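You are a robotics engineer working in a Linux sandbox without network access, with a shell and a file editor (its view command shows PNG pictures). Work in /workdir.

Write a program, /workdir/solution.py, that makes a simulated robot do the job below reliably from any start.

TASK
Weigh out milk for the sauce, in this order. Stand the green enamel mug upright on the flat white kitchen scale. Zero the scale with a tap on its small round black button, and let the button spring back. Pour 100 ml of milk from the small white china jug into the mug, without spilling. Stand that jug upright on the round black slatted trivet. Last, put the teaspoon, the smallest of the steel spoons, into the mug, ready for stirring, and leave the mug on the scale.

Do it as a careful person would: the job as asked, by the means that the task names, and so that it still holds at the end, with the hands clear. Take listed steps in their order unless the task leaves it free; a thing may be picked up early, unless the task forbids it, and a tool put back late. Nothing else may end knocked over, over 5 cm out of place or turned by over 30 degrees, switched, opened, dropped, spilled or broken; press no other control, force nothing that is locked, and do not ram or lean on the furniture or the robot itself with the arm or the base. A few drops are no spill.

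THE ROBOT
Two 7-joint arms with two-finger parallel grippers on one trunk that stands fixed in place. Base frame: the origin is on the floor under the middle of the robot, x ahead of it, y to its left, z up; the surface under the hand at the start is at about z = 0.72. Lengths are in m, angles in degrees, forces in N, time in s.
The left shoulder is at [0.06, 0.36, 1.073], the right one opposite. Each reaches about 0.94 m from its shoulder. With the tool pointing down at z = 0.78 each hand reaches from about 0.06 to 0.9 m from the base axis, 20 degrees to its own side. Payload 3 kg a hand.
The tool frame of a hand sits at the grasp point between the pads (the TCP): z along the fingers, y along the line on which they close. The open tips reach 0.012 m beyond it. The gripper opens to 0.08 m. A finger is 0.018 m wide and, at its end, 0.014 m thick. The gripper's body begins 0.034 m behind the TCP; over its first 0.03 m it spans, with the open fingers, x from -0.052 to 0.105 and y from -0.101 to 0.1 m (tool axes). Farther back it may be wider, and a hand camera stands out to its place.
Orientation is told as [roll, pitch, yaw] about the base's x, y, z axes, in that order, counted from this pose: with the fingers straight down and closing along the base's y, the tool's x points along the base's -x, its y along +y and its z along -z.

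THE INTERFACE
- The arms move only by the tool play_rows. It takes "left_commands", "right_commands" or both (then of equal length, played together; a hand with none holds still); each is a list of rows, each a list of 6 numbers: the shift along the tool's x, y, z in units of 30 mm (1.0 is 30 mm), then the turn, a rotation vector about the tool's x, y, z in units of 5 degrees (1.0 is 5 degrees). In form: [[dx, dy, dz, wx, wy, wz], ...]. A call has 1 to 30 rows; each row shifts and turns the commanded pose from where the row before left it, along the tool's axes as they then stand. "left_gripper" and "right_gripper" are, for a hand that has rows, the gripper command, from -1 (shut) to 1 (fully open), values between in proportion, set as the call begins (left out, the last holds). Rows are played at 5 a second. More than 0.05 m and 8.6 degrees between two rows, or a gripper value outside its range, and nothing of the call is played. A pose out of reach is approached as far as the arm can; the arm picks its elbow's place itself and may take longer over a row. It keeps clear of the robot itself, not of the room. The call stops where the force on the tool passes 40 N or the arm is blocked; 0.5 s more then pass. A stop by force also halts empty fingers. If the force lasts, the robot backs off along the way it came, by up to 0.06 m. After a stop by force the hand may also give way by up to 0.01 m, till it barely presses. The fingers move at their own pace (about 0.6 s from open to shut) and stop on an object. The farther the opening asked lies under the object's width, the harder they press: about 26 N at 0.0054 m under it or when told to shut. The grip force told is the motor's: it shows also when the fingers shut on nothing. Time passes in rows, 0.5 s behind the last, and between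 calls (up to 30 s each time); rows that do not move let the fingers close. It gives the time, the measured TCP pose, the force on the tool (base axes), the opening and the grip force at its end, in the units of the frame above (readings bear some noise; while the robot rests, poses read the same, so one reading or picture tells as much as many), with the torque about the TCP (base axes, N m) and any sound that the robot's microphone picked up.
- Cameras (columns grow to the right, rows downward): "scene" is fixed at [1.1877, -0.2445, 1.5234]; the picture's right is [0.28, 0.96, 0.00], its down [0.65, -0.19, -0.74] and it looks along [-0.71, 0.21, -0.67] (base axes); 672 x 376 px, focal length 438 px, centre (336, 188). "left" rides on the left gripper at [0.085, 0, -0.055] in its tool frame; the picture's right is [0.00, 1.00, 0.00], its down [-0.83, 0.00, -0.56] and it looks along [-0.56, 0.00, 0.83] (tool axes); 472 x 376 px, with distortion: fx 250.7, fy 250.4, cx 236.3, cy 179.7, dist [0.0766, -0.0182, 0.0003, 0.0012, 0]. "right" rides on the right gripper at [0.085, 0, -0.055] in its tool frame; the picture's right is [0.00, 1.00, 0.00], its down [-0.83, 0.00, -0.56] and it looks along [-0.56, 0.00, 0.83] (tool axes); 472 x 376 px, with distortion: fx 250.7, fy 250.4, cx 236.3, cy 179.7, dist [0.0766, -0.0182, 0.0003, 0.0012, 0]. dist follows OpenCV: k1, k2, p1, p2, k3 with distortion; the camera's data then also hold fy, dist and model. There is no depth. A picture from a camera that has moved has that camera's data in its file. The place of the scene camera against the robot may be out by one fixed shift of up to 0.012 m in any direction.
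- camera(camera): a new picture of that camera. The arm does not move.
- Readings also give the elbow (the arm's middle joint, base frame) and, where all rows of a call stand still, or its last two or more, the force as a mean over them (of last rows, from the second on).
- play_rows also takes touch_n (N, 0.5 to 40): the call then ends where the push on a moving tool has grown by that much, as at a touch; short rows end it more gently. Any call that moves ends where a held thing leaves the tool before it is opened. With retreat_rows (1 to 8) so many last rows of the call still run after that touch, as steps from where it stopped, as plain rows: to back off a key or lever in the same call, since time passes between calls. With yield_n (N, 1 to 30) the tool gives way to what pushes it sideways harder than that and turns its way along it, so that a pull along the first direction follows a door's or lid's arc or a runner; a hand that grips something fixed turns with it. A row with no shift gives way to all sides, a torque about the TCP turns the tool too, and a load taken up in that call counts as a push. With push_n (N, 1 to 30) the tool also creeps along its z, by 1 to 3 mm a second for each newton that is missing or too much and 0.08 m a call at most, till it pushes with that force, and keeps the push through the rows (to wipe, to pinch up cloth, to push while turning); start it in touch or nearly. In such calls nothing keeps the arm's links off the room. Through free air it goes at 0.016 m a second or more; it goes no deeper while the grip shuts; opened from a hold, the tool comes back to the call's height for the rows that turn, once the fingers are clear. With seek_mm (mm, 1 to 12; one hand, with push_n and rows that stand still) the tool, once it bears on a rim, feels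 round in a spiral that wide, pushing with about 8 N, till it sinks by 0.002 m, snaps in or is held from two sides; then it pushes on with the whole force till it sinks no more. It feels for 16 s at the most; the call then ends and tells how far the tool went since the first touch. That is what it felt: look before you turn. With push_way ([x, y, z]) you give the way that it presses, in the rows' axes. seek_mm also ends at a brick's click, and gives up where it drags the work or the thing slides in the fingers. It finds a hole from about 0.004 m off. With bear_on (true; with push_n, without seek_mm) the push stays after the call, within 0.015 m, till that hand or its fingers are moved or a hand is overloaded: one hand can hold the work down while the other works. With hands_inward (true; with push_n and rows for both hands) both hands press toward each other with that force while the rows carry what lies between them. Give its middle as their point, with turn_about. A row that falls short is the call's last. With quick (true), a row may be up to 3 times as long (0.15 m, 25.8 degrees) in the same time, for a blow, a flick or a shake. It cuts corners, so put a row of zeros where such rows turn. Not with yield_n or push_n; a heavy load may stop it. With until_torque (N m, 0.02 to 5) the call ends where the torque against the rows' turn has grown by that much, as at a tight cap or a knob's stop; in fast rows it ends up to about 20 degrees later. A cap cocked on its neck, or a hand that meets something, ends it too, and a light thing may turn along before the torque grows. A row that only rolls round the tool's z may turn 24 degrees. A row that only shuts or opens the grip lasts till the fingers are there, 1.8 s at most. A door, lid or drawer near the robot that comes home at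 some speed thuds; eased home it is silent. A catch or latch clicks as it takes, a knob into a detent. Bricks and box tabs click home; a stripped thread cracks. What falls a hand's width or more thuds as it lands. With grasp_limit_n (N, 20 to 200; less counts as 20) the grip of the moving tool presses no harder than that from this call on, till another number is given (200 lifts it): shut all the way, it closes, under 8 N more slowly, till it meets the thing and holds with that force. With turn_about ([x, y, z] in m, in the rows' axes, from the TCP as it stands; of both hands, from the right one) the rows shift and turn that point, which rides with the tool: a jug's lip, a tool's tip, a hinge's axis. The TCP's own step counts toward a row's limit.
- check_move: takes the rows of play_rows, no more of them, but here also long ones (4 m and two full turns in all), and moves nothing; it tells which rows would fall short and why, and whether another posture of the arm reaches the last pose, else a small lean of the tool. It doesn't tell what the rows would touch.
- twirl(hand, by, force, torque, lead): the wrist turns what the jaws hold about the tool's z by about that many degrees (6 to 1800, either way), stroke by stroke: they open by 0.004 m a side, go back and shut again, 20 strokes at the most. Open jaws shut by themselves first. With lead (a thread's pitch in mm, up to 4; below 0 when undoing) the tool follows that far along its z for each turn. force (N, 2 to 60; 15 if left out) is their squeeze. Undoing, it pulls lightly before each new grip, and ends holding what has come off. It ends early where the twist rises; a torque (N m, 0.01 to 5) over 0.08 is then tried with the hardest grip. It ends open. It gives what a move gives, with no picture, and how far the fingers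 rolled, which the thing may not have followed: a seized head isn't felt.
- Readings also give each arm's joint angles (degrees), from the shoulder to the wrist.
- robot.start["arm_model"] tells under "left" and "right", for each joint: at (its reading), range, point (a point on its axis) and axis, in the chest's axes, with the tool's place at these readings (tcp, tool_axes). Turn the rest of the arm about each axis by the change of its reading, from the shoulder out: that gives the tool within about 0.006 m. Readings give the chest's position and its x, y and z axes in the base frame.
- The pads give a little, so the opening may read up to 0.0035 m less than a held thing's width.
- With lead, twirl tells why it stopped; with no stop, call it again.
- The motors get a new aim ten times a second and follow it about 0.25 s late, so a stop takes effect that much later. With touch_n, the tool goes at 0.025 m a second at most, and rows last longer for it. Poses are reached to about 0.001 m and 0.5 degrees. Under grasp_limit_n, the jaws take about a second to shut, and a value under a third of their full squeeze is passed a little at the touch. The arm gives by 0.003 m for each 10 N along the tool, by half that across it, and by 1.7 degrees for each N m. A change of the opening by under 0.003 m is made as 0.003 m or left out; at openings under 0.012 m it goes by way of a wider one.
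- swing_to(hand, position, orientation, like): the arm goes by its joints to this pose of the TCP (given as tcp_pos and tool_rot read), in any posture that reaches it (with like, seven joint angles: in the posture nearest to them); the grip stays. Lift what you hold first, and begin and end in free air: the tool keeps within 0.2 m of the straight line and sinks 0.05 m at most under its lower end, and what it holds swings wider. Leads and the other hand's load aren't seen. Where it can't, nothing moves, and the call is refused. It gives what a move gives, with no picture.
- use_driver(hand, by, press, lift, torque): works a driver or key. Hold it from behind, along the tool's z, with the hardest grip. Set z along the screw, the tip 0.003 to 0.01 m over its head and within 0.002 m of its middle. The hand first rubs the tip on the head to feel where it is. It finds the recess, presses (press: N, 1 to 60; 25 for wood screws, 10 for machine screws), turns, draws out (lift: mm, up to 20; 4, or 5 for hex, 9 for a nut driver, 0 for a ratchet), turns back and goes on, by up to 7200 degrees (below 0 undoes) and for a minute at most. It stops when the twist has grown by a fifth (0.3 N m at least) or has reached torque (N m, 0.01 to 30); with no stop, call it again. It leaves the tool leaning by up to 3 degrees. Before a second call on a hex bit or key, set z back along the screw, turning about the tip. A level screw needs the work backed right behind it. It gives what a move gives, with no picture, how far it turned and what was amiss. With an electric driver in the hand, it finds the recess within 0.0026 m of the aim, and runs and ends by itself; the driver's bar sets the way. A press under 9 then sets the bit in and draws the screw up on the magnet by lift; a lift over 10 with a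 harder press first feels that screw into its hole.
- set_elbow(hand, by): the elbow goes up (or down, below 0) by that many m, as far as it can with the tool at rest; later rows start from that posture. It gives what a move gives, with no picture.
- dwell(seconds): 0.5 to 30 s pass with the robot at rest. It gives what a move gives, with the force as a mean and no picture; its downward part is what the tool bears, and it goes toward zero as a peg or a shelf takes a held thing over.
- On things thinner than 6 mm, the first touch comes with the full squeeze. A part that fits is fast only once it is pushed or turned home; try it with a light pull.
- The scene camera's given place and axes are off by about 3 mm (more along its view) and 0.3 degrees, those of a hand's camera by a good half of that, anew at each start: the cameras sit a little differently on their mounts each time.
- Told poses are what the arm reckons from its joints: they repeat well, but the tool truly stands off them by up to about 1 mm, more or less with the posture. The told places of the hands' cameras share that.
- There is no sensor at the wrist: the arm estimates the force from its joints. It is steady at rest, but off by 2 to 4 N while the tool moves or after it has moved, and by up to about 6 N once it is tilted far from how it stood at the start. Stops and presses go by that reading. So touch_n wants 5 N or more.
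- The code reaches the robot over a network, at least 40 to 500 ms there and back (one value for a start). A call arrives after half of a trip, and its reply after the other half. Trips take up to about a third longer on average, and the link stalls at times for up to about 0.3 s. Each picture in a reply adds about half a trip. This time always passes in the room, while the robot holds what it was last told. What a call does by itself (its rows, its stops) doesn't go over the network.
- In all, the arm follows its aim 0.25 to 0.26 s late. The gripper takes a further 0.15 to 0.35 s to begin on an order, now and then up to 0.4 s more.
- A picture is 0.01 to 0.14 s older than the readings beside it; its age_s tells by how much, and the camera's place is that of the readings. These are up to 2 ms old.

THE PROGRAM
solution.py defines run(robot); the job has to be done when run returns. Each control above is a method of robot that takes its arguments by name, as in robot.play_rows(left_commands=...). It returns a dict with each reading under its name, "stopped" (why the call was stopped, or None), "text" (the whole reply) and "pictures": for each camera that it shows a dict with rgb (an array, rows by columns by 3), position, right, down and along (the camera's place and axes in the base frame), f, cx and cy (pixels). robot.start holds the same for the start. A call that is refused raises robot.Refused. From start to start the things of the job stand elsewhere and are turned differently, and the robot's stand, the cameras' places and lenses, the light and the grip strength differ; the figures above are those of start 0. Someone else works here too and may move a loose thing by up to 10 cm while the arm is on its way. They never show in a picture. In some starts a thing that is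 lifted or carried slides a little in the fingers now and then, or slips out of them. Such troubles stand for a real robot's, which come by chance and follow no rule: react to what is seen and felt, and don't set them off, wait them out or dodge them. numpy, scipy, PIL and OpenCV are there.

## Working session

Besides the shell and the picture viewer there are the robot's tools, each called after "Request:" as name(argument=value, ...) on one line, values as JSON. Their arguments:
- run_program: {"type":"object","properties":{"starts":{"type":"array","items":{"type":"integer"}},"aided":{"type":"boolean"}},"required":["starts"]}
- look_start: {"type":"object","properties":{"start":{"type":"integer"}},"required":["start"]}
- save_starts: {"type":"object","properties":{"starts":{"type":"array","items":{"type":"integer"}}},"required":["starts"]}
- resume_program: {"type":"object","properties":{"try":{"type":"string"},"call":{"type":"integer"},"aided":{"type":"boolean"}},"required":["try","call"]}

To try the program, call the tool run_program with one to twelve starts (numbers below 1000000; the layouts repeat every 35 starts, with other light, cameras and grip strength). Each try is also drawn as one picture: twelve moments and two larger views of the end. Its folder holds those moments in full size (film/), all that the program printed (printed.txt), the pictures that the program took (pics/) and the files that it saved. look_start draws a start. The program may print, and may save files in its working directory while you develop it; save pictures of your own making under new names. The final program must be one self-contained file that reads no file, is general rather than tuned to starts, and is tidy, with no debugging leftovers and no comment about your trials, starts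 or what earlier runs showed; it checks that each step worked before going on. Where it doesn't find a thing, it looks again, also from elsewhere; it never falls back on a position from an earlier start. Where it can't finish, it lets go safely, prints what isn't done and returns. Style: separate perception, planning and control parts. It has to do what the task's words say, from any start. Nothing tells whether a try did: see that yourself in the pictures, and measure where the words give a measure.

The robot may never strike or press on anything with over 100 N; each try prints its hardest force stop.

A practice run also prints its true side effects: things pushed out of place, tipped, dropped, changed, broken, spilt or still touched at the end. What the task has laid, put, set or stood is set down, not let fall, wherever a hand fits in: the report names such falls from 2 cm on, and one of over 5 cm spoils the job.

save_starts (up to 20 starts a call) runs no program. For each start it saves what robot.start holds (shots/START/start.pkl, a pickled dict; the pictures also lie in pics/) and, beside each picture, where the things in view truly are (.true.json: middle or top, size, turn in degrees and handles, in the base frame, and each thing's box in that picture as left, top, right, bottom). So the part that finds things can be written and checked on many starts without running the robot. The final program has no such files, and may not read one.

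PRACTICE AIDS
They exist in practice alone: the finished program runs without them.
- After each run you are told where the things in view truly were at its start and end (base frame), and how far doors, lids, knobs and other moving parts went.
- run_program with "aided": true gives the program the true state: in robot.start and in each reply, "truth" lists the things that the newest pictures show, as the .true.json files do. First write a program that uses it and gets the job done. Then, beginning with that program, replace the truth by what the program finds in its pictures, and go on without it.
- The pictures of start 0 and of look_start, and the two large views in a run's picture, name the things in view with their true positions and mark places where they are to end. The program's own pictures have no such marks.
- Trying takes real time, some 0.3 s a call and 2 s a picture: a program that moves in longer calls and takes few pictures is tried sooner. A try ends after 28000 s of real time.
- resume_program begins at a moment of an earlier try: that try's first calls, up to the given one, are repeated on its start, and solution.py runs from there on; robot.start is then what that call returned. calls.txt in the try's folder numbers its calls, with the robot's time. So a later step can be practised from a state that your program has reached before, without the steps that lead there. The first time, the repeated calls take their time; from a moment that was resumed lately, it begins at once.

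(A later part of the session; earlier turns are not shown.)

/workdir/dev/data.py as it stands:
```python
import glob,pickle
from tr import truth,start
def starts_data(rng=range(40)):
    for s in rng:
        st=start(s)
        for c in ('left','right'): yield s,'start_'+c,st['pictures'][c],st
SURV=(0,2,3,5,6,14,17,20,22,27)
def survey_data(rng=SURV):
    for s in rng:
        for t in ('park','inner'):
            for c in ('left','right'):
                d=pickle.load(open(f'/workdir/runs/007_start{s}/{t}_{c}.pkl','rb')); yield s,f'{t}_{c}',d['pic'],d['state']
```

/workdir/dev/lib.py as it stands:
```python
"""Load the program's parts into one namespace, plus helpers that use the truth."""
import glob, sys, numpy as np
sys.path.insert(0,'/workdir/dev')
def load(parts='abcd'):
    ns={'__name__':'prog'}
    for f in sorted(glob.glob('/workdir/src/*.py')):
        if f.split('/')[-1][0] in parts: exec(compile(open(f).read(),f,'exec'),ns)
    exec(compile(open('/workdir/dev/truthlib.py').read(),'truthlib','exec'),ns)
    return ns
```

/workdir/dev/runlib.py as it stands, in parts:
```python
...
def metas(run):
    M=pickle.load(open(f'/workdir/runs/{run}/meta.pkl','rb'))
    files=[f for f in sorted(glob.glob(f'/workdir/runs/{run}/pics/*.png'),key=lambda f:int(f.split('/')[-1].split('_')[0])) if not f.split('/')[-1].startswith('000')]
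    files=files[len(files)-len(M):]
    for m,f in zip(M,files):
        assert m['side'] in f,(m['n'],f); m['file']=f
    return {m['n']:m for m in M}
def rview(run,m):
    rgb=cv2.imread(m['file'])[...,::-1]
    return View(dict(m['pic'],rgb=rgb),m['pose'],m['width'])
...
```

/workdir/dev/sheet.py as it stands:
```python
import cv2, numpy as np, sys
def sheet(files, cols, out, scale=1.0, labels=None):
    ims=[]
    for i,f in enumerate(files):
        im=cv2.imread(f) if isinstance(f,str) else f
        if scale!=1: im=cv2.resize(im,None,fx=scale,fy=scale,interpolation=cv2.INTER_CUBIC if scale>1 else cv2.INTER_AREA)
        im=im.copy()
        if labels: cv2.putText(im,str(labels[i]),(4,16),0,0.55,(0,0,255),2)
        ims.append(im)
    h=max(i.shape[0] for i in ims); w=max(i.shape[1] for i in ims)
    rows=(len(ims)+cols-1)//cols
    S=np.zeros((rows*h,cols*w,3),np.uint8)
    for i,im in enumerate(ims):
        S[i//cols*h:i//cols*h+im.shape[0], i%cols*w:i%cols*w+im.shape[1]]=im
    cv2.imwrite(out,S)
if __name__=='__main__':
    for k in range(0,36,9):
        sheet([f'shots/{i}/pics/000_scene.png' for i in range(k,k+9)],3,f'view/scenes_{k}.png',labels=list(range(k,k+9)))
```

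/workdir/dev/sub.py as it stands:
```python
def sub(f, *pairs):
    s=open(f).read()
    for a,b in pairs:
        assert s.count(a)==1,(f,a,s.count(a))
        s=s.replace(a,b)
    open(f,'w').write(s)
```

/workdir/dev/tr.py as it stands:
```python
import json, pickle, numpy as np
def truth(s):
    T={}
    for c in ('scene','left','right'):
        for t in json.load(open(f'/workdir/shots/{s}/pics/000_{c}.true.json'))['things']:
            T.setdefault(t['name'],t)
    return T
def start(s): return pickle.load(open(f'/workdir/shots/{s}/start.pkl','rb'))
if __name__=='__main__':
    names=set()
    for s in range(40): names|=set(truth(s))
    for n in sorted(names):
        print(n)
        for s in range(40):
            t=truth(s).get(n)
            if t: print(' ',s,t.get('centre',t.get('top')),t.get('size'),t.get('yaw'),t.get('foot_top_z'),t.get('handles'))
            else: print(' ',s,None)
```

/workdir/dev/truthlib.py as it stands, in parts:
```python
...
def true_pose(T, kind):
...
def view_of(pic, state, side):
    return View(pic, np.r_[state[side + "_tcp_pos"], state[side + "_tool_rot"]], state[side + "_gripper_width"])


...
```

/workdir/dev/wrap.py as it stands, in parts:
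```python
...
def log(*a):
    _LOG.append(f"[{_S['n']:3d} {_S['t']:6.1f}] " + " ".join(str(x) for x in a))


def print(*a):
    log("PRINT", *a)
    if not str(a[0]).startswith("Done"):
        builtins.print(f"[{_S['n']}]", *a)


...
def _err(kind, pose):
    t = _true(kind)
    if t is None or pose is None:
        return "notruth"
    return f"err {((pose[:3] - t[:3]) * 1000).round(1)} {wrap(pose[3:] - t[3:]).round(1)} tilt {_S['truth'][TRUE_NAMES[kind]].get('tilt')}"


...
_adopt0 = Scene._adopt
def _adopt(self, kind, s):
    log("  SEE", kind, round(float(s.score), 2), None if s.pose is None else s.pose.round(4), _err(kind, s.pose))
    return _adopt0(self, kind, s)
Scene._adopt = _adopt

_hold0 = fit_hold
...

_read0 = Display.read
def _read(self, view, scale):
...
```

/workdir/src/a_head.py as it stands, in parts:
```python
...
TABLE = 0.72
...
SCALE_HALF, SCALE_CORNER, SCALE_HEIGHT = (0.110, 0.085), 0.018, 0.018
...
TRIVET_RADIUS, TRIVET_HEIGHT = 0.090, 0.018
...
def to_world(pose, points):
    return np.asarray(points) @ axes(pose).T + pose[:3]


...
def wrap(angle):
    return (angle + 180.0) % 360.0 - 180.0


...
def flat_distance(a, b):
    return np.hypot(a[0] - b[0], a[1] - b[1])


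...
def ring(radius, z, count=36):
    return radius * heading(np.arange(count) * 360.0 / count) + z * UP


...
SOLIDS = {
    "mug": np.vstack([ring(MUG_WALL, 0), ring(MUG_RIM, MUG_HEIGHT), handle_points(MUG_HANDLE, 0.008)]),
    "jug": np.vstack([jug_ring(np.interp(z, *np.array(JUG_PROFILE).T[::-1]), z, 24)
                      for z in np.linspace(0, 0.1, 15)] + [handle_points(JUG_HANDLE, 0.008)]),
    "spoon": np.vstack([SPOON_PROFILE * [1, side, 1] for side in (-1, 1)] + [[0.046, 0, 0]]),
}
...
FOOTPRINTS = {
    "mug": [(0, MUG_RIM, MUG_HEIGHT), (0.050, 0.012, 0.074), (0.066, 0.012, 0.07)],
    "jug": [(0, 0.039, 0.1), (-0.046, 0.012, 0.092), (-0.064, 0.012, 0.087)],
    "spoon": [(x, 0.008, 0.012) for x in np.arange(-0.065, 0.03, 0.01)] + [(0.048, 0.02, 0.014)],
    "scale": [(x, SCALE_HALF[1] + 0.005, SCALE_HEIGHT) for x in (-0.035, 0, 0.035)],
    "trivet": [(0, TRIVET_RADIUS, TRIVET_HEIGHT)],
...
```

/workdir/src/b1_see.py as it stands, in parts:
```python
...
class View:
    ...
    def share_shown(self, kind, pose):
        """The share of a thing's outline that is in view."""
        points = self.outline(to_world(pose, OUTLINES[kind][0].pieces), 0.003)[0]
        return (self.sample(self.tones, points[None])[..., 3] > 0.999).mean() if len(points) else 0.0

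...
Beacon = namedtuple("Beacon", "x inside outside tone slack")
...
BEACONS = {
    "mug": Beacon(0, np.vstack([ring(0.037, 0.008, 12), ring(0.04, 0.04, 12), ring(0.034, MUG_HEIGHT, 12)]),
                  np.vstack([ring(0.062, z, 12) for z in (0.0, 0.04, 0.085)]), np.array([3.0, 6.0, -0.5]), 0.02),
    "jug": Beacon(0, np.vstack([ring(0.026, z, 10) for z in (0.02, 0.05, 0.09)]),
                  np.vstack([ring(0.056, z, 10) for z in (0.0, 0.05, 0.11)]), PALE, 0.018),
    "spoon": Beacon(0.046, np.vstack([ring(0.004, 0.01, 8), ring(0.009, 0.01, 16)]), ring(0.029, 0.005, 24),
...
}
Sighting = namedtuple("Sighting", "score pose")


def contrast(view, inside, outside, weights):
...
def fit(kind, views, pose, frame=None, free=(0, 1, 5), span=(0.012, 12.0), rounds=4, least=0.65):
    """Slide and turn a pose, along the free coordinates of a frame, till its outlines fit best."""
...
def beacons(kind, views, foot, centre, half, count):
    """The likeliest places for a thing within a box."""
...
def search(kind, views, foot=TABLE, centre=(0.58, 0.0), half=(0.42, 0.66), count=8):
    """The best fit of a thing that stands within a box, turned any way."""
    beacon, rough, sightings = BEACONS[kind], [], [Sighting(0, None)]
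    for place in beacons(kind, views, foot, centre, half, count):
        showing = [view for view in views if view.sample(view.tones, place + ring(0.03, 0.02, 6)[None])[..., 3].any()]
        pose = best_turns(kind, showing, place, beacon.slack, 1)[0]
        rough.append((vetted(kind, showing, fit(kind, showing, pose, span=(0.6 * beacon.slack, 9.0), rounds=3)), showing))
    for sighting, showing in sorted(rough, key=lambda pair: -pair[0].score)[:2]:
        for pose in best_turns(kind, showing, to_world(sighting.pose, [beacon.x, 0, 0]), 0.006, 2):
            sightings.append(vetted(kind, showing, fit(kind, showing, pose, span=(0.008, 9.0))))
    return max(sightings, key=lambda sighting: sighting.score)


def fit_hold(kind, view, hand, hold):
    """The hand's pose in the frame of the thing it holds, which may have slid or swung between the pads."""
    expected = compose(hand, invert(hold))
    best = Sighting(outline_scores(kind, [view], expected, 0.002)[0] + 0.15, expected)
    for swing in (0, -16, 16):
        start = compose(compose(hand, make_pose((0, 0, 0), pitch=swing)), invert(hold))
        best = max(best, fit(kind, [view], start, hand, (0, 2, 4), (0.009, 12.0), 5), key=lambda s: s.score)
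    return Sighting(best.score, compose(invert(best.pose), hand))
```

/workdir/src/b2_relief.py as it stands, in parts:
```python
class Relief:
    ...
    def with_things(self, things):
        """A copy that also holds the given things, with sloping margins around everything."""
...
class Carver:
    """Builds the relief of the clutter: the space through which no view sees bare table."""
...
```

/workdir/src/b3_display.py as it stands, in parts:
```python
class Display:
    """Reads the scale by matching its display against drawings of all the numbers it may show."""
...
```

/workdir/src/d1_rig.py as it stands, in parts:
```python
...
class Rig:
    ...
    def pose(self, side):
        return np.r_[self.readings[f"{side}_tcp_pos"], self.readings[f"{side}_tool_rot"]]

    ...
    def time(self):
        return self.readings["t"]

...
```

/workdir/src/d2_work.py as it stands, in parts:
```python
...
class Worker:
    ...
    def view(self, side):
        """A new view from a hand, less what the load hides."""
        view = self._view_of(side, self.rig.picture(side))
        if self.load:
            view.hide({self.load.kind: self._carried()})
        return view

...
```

```bash
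cd /workdir; cat > src/b4_scene.py <<'E'


class Scene:
    """What is known about the things of the job and the clutter around them."""

    # Least scores at which a fit is believed where the thing is expected, at which it is believed
    # anywhere else, and at which no better one is sought.
    LIKELY = {"mug": 0.36, "jug": 0.45, "spoon": 0.5, "scale": 0.5, "trivet": 0.45}
    CLEAR = {"mug": 0.43, "jug": 0.58, "spoon": 0.6, "scale": 0.6, "trivet": 0.55}
    SURE = {"mug": 0.5, "jug": 0.7, "spoon": 0.72, "scale": 0.7, "trivet": 0.65}
    BASES = {"scale": SCALE_HEIGHT, "trivet": TRIVET_HEIGHT}

    def __init__(self):
        self.things = {}
        self.missing = ["scale", "trivet", "mug", "jug", "spoon"]
        self.carver = None

    def find_missing(self, views, bars):
        """Search the whole table for the missing things."""
        for kind in list(self.missing):
            self._adopt(kind, self._search(kind, views), bars[kind])
        if not self.missing and self.carver is None:
            self.carver = Carver(views, self.things)

    def track(self, kind, view):
        """Find a thing again at or near its last place; if the view does not show it, it is missing."""
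        last = self.things[kind]
        sighting = fit(kind, [view], last)
        if sighting.score < self.SURE[kind]:
            nearby = self._search(kind, [view], centre=last[:2], half=(0.16, 0.16), count=4)
            sighting = nearby if nearby.score > sighting.score + 0.04 else sighting
        bars = self.LIKELY if flat_distance(sighting.pose, last) < 0.02 else self.CLEAR
        return self._adopt(kind, sighting, bars[kind])

    def in_place(self, kind, view):
        """Whether a thing is still at its place, going by the part in view; None if that is too small."""
        if view.share_shown(kind, self.things[kind]) < 0.25:
            return None
        sighting = fit(kind, [view], self.things[kind], rounds=3, least=0.2)
        return bool(sighting.score > 0.85 * self.LIKELY[kind] and flat_distance(sighting.pose, self.things[kind]) < 0.014)

    def carries(self, base, pose):
        """Whether something at this pose stands on the scale or the trivet."""
        return any(flat_distance(pose, to_world(self.things[base], [x, 0, 0])) < radius - 0.01
                   for x, radius, _ in FOOTPRINTS[base])

    def relief(self, without=None):
        return self.carver.relief().with_things({kind: pose for kind, pose in self.things.items() if kind != without})

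    def _search(self, kind, views, **box):
        """The best fit of a thing on the bare table within a box, or on the scale or the trivet."""
        sightings = [search(kind, views, **box)]
        for base, height in self.BASES.items():
            if kind in SOLIDS and base in self.things:
                on_base = search(kind, views, TABLE + height, self.things[base][:2], (0.09, 0.09), 3)
                sightings = [sighting for sighting in sightings if not self.carries(base, sighting.pose)]
                sightings.append(on_base if self.carries(base, on_base.pose) else UNSEEN)
        return max(sightings, key=lambda sighting: sighting.score)

    def _adopt(self, kind, sighting, bar):
        self.missing = [other for other in self.missing if other != kind]
        if sighting.score >= bar:
            self.things[kind] = sighting.pose
        else:
            self.missing.append(kind)
        return sighting.score >= bar
E
cd dev; python - <<'E'
from sub import sub
sub('/workdir/src/b1_see.py',
('Sighting = namedtuple("Sighting", "score pose")\n','Sighting = namedtuple("Sighting", "score pose")\nUNSEEN = Sighting(0.0, np.zeros(6))\n'),
('BEACONS[kind], [], [Sighting(0, None)]','BEACONS[kind], [], [UNSEEN]'),
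('def fit_hold(kind, view, hand, hold):\n    """The hand\'s pose in the frame of the thing it holds, which may have slid or swung between the pads."""',
 'def fit_hold(kind, view, hand, hold, margin):\n    """The hand\'s pose in the frame of the thing it holds, which may have slid or swung between the pads.\n\n    A change counts only if it betters the score by the margin.\n    """'),
('0.002)[0] + 0.15, expected)','0.002)[0] + margin, expected)'))
sub('/workdir/dev/wrap.py',
('def _adopt(self, kind, s):','def _adopt(self, kind, s, bar):'),
('_adopt0(self, kind, s)\n','_adopt0(self, kind, s, bar)\n'),
('def fit_hold(kind, view, hand, hold):\n    s = _hold0(kind, view, hand, hold)','def fit_hold(kind, view, hand, hold, margin):\n    s = _hold0(kind, view, hand, hold, margin)'),
('_read0 = Display.read','''_inpl0 = Scene.in_place
def _inpl(self, kind, view):
    r = _inpl0(self, kind, view)
    log("  INPLACE", kind, r, round(float(view.share_shown(kind, self.things[kind])), 2), _err(kind, self.things[kind]))
    return r
Scene.in_place = _inpl

_read0 = Display.read'''))
E
cat > t_base.py <<'E'
from runlib import *
import time
run=sys.argv[1]; kind=sys.argv[2]; M=metas(run)
for grp in sys.argv[3:]:
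    ns_=list(map(int,grp.split(','))); V=[rview(run,M[n]) for n in ns_]
    sc=Scene(); sc.things.update({k:v for k,v in M[ns_[-1]]['things'].items() if k in Scene.BASES})
    t=next((p for p in (true_pose(M[n]['truth'],kind) for n in ns_) if p is not None),None)
    t0=time.time(); s=sc._search(kind,V)
    print(run,grp,'%.2f'%s.score,s.pose.round(3),None if t is None else ('err %.0f mm %.0f deg true fit %.2f'%(1000*flat_distance(t,s.pose),wrap(t[5]-s.pose[5]),fit(kind,V,t).score)),'%.1fs'%(time.time()-t0))
E
python t_base.py 011_start13 mug 192,193,195,198 192 193 195 198 44 52 74; python t_base.py 011_start24 mug 50 62 75 43
```

```text
011_start13 192,193,195,198 0.53 [  0.633   0.145   0.738   0.     -0.    120.529] err 3 mm 1 deg true fit 0.53 7.2s
011_start13 192 0.59 [  0.634   0.148   0.738   0.     -0.    -10.223] err 5 mm 132 deg true fit 0.58 1.9s
011_start13 193 0.64 [  0.63    0.14    0.738   0.     -0.    119.856] err 7 mm 2 deg true fit 0.63 2.3s
011_start13 195 0.20 [  0.628  -0.162   0.72    0.     -0.    -61.299] err 306 mm -177 deg true fit 0.54 2.0s
011_start13 198 0.25 [  0.655  -0.211   0.72    0.     -0.    -83.709] err 355 mm -154 deg true fit 0.19 2.8s
011_start13 44 0.28 [ 0.631  0.142  0.738  0.    -0.    36.197] err 5 mm 86 deg true fit 0.24 2.8s
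011_start13 52 0.57 [  0.634   0.145   0.738   0.     -0.    121.996] err 4 mm 0 deg true fit 0.57 2.7s
011_start13 74 0.50 [ 0.631  0.149  0.738  0.    -0.    -9.925] err 7 mm 132 deg true fit 0.50 2.4s
011_start24 50 0.65 [  0.609   0.19    0.738   0.     -0.    129.569] err 2 mm 0 deg true fit 0.64 2.7s
011_start24 62 0.11 [ 0.545  0.181  0.738  0.    -0.    56.423] err 69 mm 77 deg true fit 0.62 2.5s
011_start24 75 0.37 [  0.696   0.206   0.738   0.     -0.    -25.526] err 3 mm 126 deg true fit 0.33 2.9s
011_start24 43 0.25 [ 0.606  0.187  0.738  0.    -0.    -8.826] err 3 mm 138 deg true fit 0.19 3.0s
```

```bash
cd /workdir/dev; cat > t_bea.py <<'E'
from runlib import *
from data import *
cases=[]
for run,nn in (('011_start13',(192,193,195,52,74)),('011_start24',(50,62,75)),('011_start9',(50,72))):
    M=metas(run)
    for n in nn: cases.append((f'{run[-2:]}:{n}',[rview(run,M[n])],true_pose(M[n]['truth'],'mug'),M[n]['things']['scale'][:2],(0.09,0.09)))
for s in SURV:
    V=[view_of(pic,st,tag.split('_')[1]) for _,tag,pic,st in list(starts_data([s]))+list(survey_data([s]))]
    cases.append((f'S{s}',V,true_pose(truth(s),'mug'),(0.58,0),(0.42,0.66)))
B=BEACONS['mug']
rim=Beacon(0,np.vstack([B.inside[:24],ring(0.04,0.065,12)]),B.outside,np.array([1.5,7,-1.0]),0.02)
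for name,b in (('now',B),('tone',B._replace(tone=np.array([1.5,7,-1.0]))),('tone2',B._replace(tone=np.array([2.0,6,-1.5]))),('wall',rim)):
    BEACONS['mug']=b; out=[]
    for tag,V,t,c,h in cases:
        P=beacons('mug',V,t[2],c,h,12); d=[flat_distance(p,t) for p in P]
        i=int(np.argmin(d)) if d else -1
        out.append(f'{tag}={i}/{1000*d[i]:.0f}' if d else f'{tag}=none')
    print(name,*out)
E
python t_bea.py;  python runlib.py 3 011_start13:195 011_start24:62,50
```

```text
now 13:192=0/20 13:193=0/31 13:195=0/55 13:52=1/15 13:74=0/9 24:50=1/16 24:62=1/64 24:75=0/28 t9:50=0/22 t9:72=0/10 S0=0/5 S2=1/11 S3=0/1 S5=1/19 S6=1/10 S14=2/4 S17=1/6 S20=0/4 S22=0/11 S27=0/6
tone 13:192=0/20 13:193=1/17 13:195=1/17 13:52=0/15 13:74=0/20 24:50=0/7 24:62=1/3 24:75=1/15 t9:50=0/22 t9:72=0/10 S0=0/22 S2=2/11 S3=0/1 S5=1/19 S6=1/10 S14=3/19 S17=3/6 S20=0/19 S22=3/24 S27=0/6
tone2 13:192=0/20 13:193=1/17 13:195=3/17 13:52=0/15 13:74=0/20 24:50=0/7 24:62=0/3 24:75=1/15 t9:50=0/19 t9:72=0/10 S0=0/14 S2=0/11 S3=0/1 S5=0/19 S6=2/10 S14=3/19 S17=2/6 S20=0/19 S22=1/24 S27=0/6
wall 13:192=0/17 13:193=0/4 13:195=0/4 13:52=0/31 13:74=0/4 24:50=0/13 24:62=0/9 24:75=0/28 t9:50=0/29 t9:72=0/3 S0=0/7 S2=1/11 S3=0/1 S5=0/19 S6=0/8 S14=1/4 S17=0/6 S20=0/7 S22=0/7 S27=0/6
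```

View /workdir/view/a.png

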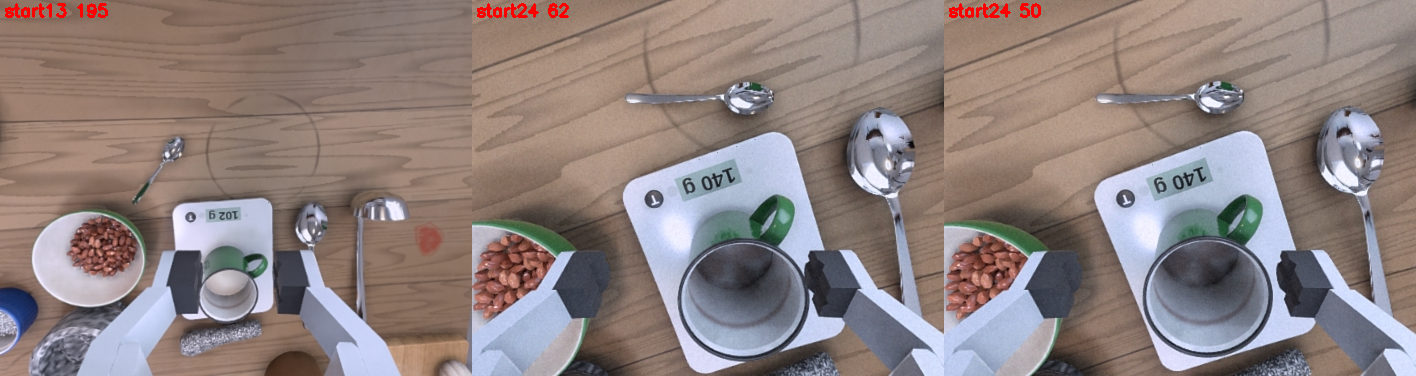

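```bash
cd /workdir/dev; cat > t_bea.py <<'E'
from runlib import *
from data import *
cases=[]
for run,nn in (('011_start13',(192,193,195,52,74)),('011_start24',(50,62,75,33)),('011_start9',(50,72))):
    M=metas(run)
    for n in nn: cases.append((f'{run[-2:]}:{n}',[rview(run,M[n])],true_pose(M[n]['truth'],'mug'),M[n]['things']['scale'][:2],(0.09,0.09)))
for s in SURV:
    V=[view_of(pic,st,tag.split('_')[1]) for _,tag,pic,st in list(starts_data([s]))+list(survey_data([s]))]
    cases.append((f'S{s}',V,true_pose(truth(s),'mug'),(0.58,0),(0.42,0.66)))
for run in ('011_start13','011_start24','011_start9','011_start0'):
    M=metas(run)
    for n in list(M)[4:6]:
        t=true_pose(M[n]['truth'],'mug'); cases.append((f'c{run[-2:]}:{n}',[rview(run,M[n])],t,t[:2]+0.05,(0.16,0.16)))
B=BEACONS['mug']
def mk(rings,outs,tone): return Beacon(0,np.vstack([ring(r,z,12) for r,z in rings]),np.vstack([ring(r,z,12) for r,z in outs]),np.array(tone),0.02)
O=[(0.062,0),(0.062,0.04),(0.062,0.085)]
for name,b in (('wall',mk([(0.037,0.008),(0.04,0.04),(0.04,0.065)],O,[1.5,7,-1.0])),
               ('wall2',mk([(0.037,0.008),(0.039,0.04),(0.04,0.07)],[(0.056,0),(0.056,0.04),(0.056,0.08)],[2,7,-1.5])),
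               ('rim',mk([(0.037,0.008),(0.04,0.04),(0.04,0.065),(0.043,0.079)],O+[(0.03,0.08)],[1.5,7,-1.5])),
               ('rim2',mk([(0.037,0.008),(0.04,0.04),(0.042,0.075)],[(0.058,0),(0.058,0.04),(0.058,0.08)],[2,7,-1.5]))):
    BEACONS['mug']=b; out=[]
    for tag,V,t,c,h in cases:
        P=beacons('mug',V,t[2],c,h,12); d=[flat_distance(p,t) for p in P]
        i=int(np.argmin(d)) if d else -1
        out.append(f'{tag}={i}/{1000*d[i]:.0f}' if d else f'{tag}=none')
    print(name,*out)
E
python t_bea.py
```

```text
wall 13:192=0/17 13:193=0/4 13:195=0/4 13:52=0/31 13:74=0/4 24:50=0/13 24:62=0/9 24:75=0/28 24:33=0/7 t9:50=0/29 t9:72=0/3 S0=0/7 S2=1/11 S3=0/1 S5=0/19 S6=0/8 S14=1/4 S17=0/6 S20=0/7 S22=0/7 S27=0/6 c13:13=0/6 c13:15=0/3 c24:13=1/22 c24:15=0/6 ct9:13=0/3 ct9:15=0/3 ct0:13=0/6 ct0:15=0/3
wall2 13:192=0/16 13:193=0/4 13:195=0/28 13:52=0/32 13:74=1/9 24:50=0/5 24:62=0/9 24:75=0/28 24:33=0/7 t9:50=0/9 t9:72=0/3 S0=0/7 S2=1/4 S3=0/1 S5=0/8 S6=0/8 S14=3/6 S17=0/6 S20=0/7 S22=0/7 S27=0/8 c13:13=0/22 c13:15=0/3 c24:13=1/26 c24:15=0/14 ct9:13=0/3 ct9:15=0/3 ct0:13=0/6 ct0:15=0/3
rim 13:192=0/16 13:193=0/4 13:195=0/4 13:52=0/20 13:74=0/4 24:50=0/16 24:62=0/15 24:75=0/11 24:33=0/2 t9:50=0/11 t9:72=0/11 S0=0/7 S2=0/11 S3=0/1 S5=0/9 S6=0/8 S14=0/4 S17=3/6 S20=0/15 S22=0/13 S27=0/6 c13:13=0/6 c13:15=0/3 c24:13=1/15 c24:15=0/6 ct9:13=0/3 ct9:15=0/3 ct0:13=0/20 ct0:15=0/17
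rim2 13:192=0/16 13:193=0/32 13:195=0/39 13:52=0/7 13:74=0/27 24:50=0/12 24:62=0/3 24:75=0/28 24:33=0/7 t9:50=0/1 t9:72=0/17 S0=0/7 S2=0/4 S3=0/1 S5=2/8 S6=0/10 S14=2/6 S17=1/6 S20=0/8 S22=3/24 S27=0/6 c13:13=0/14 c13:15=0/3 c24:13=0/6 c24:15=0/8 ct9:13=0/3 ct9:15=0/28 ct0:13=0/6 ct0:15=0/10
```

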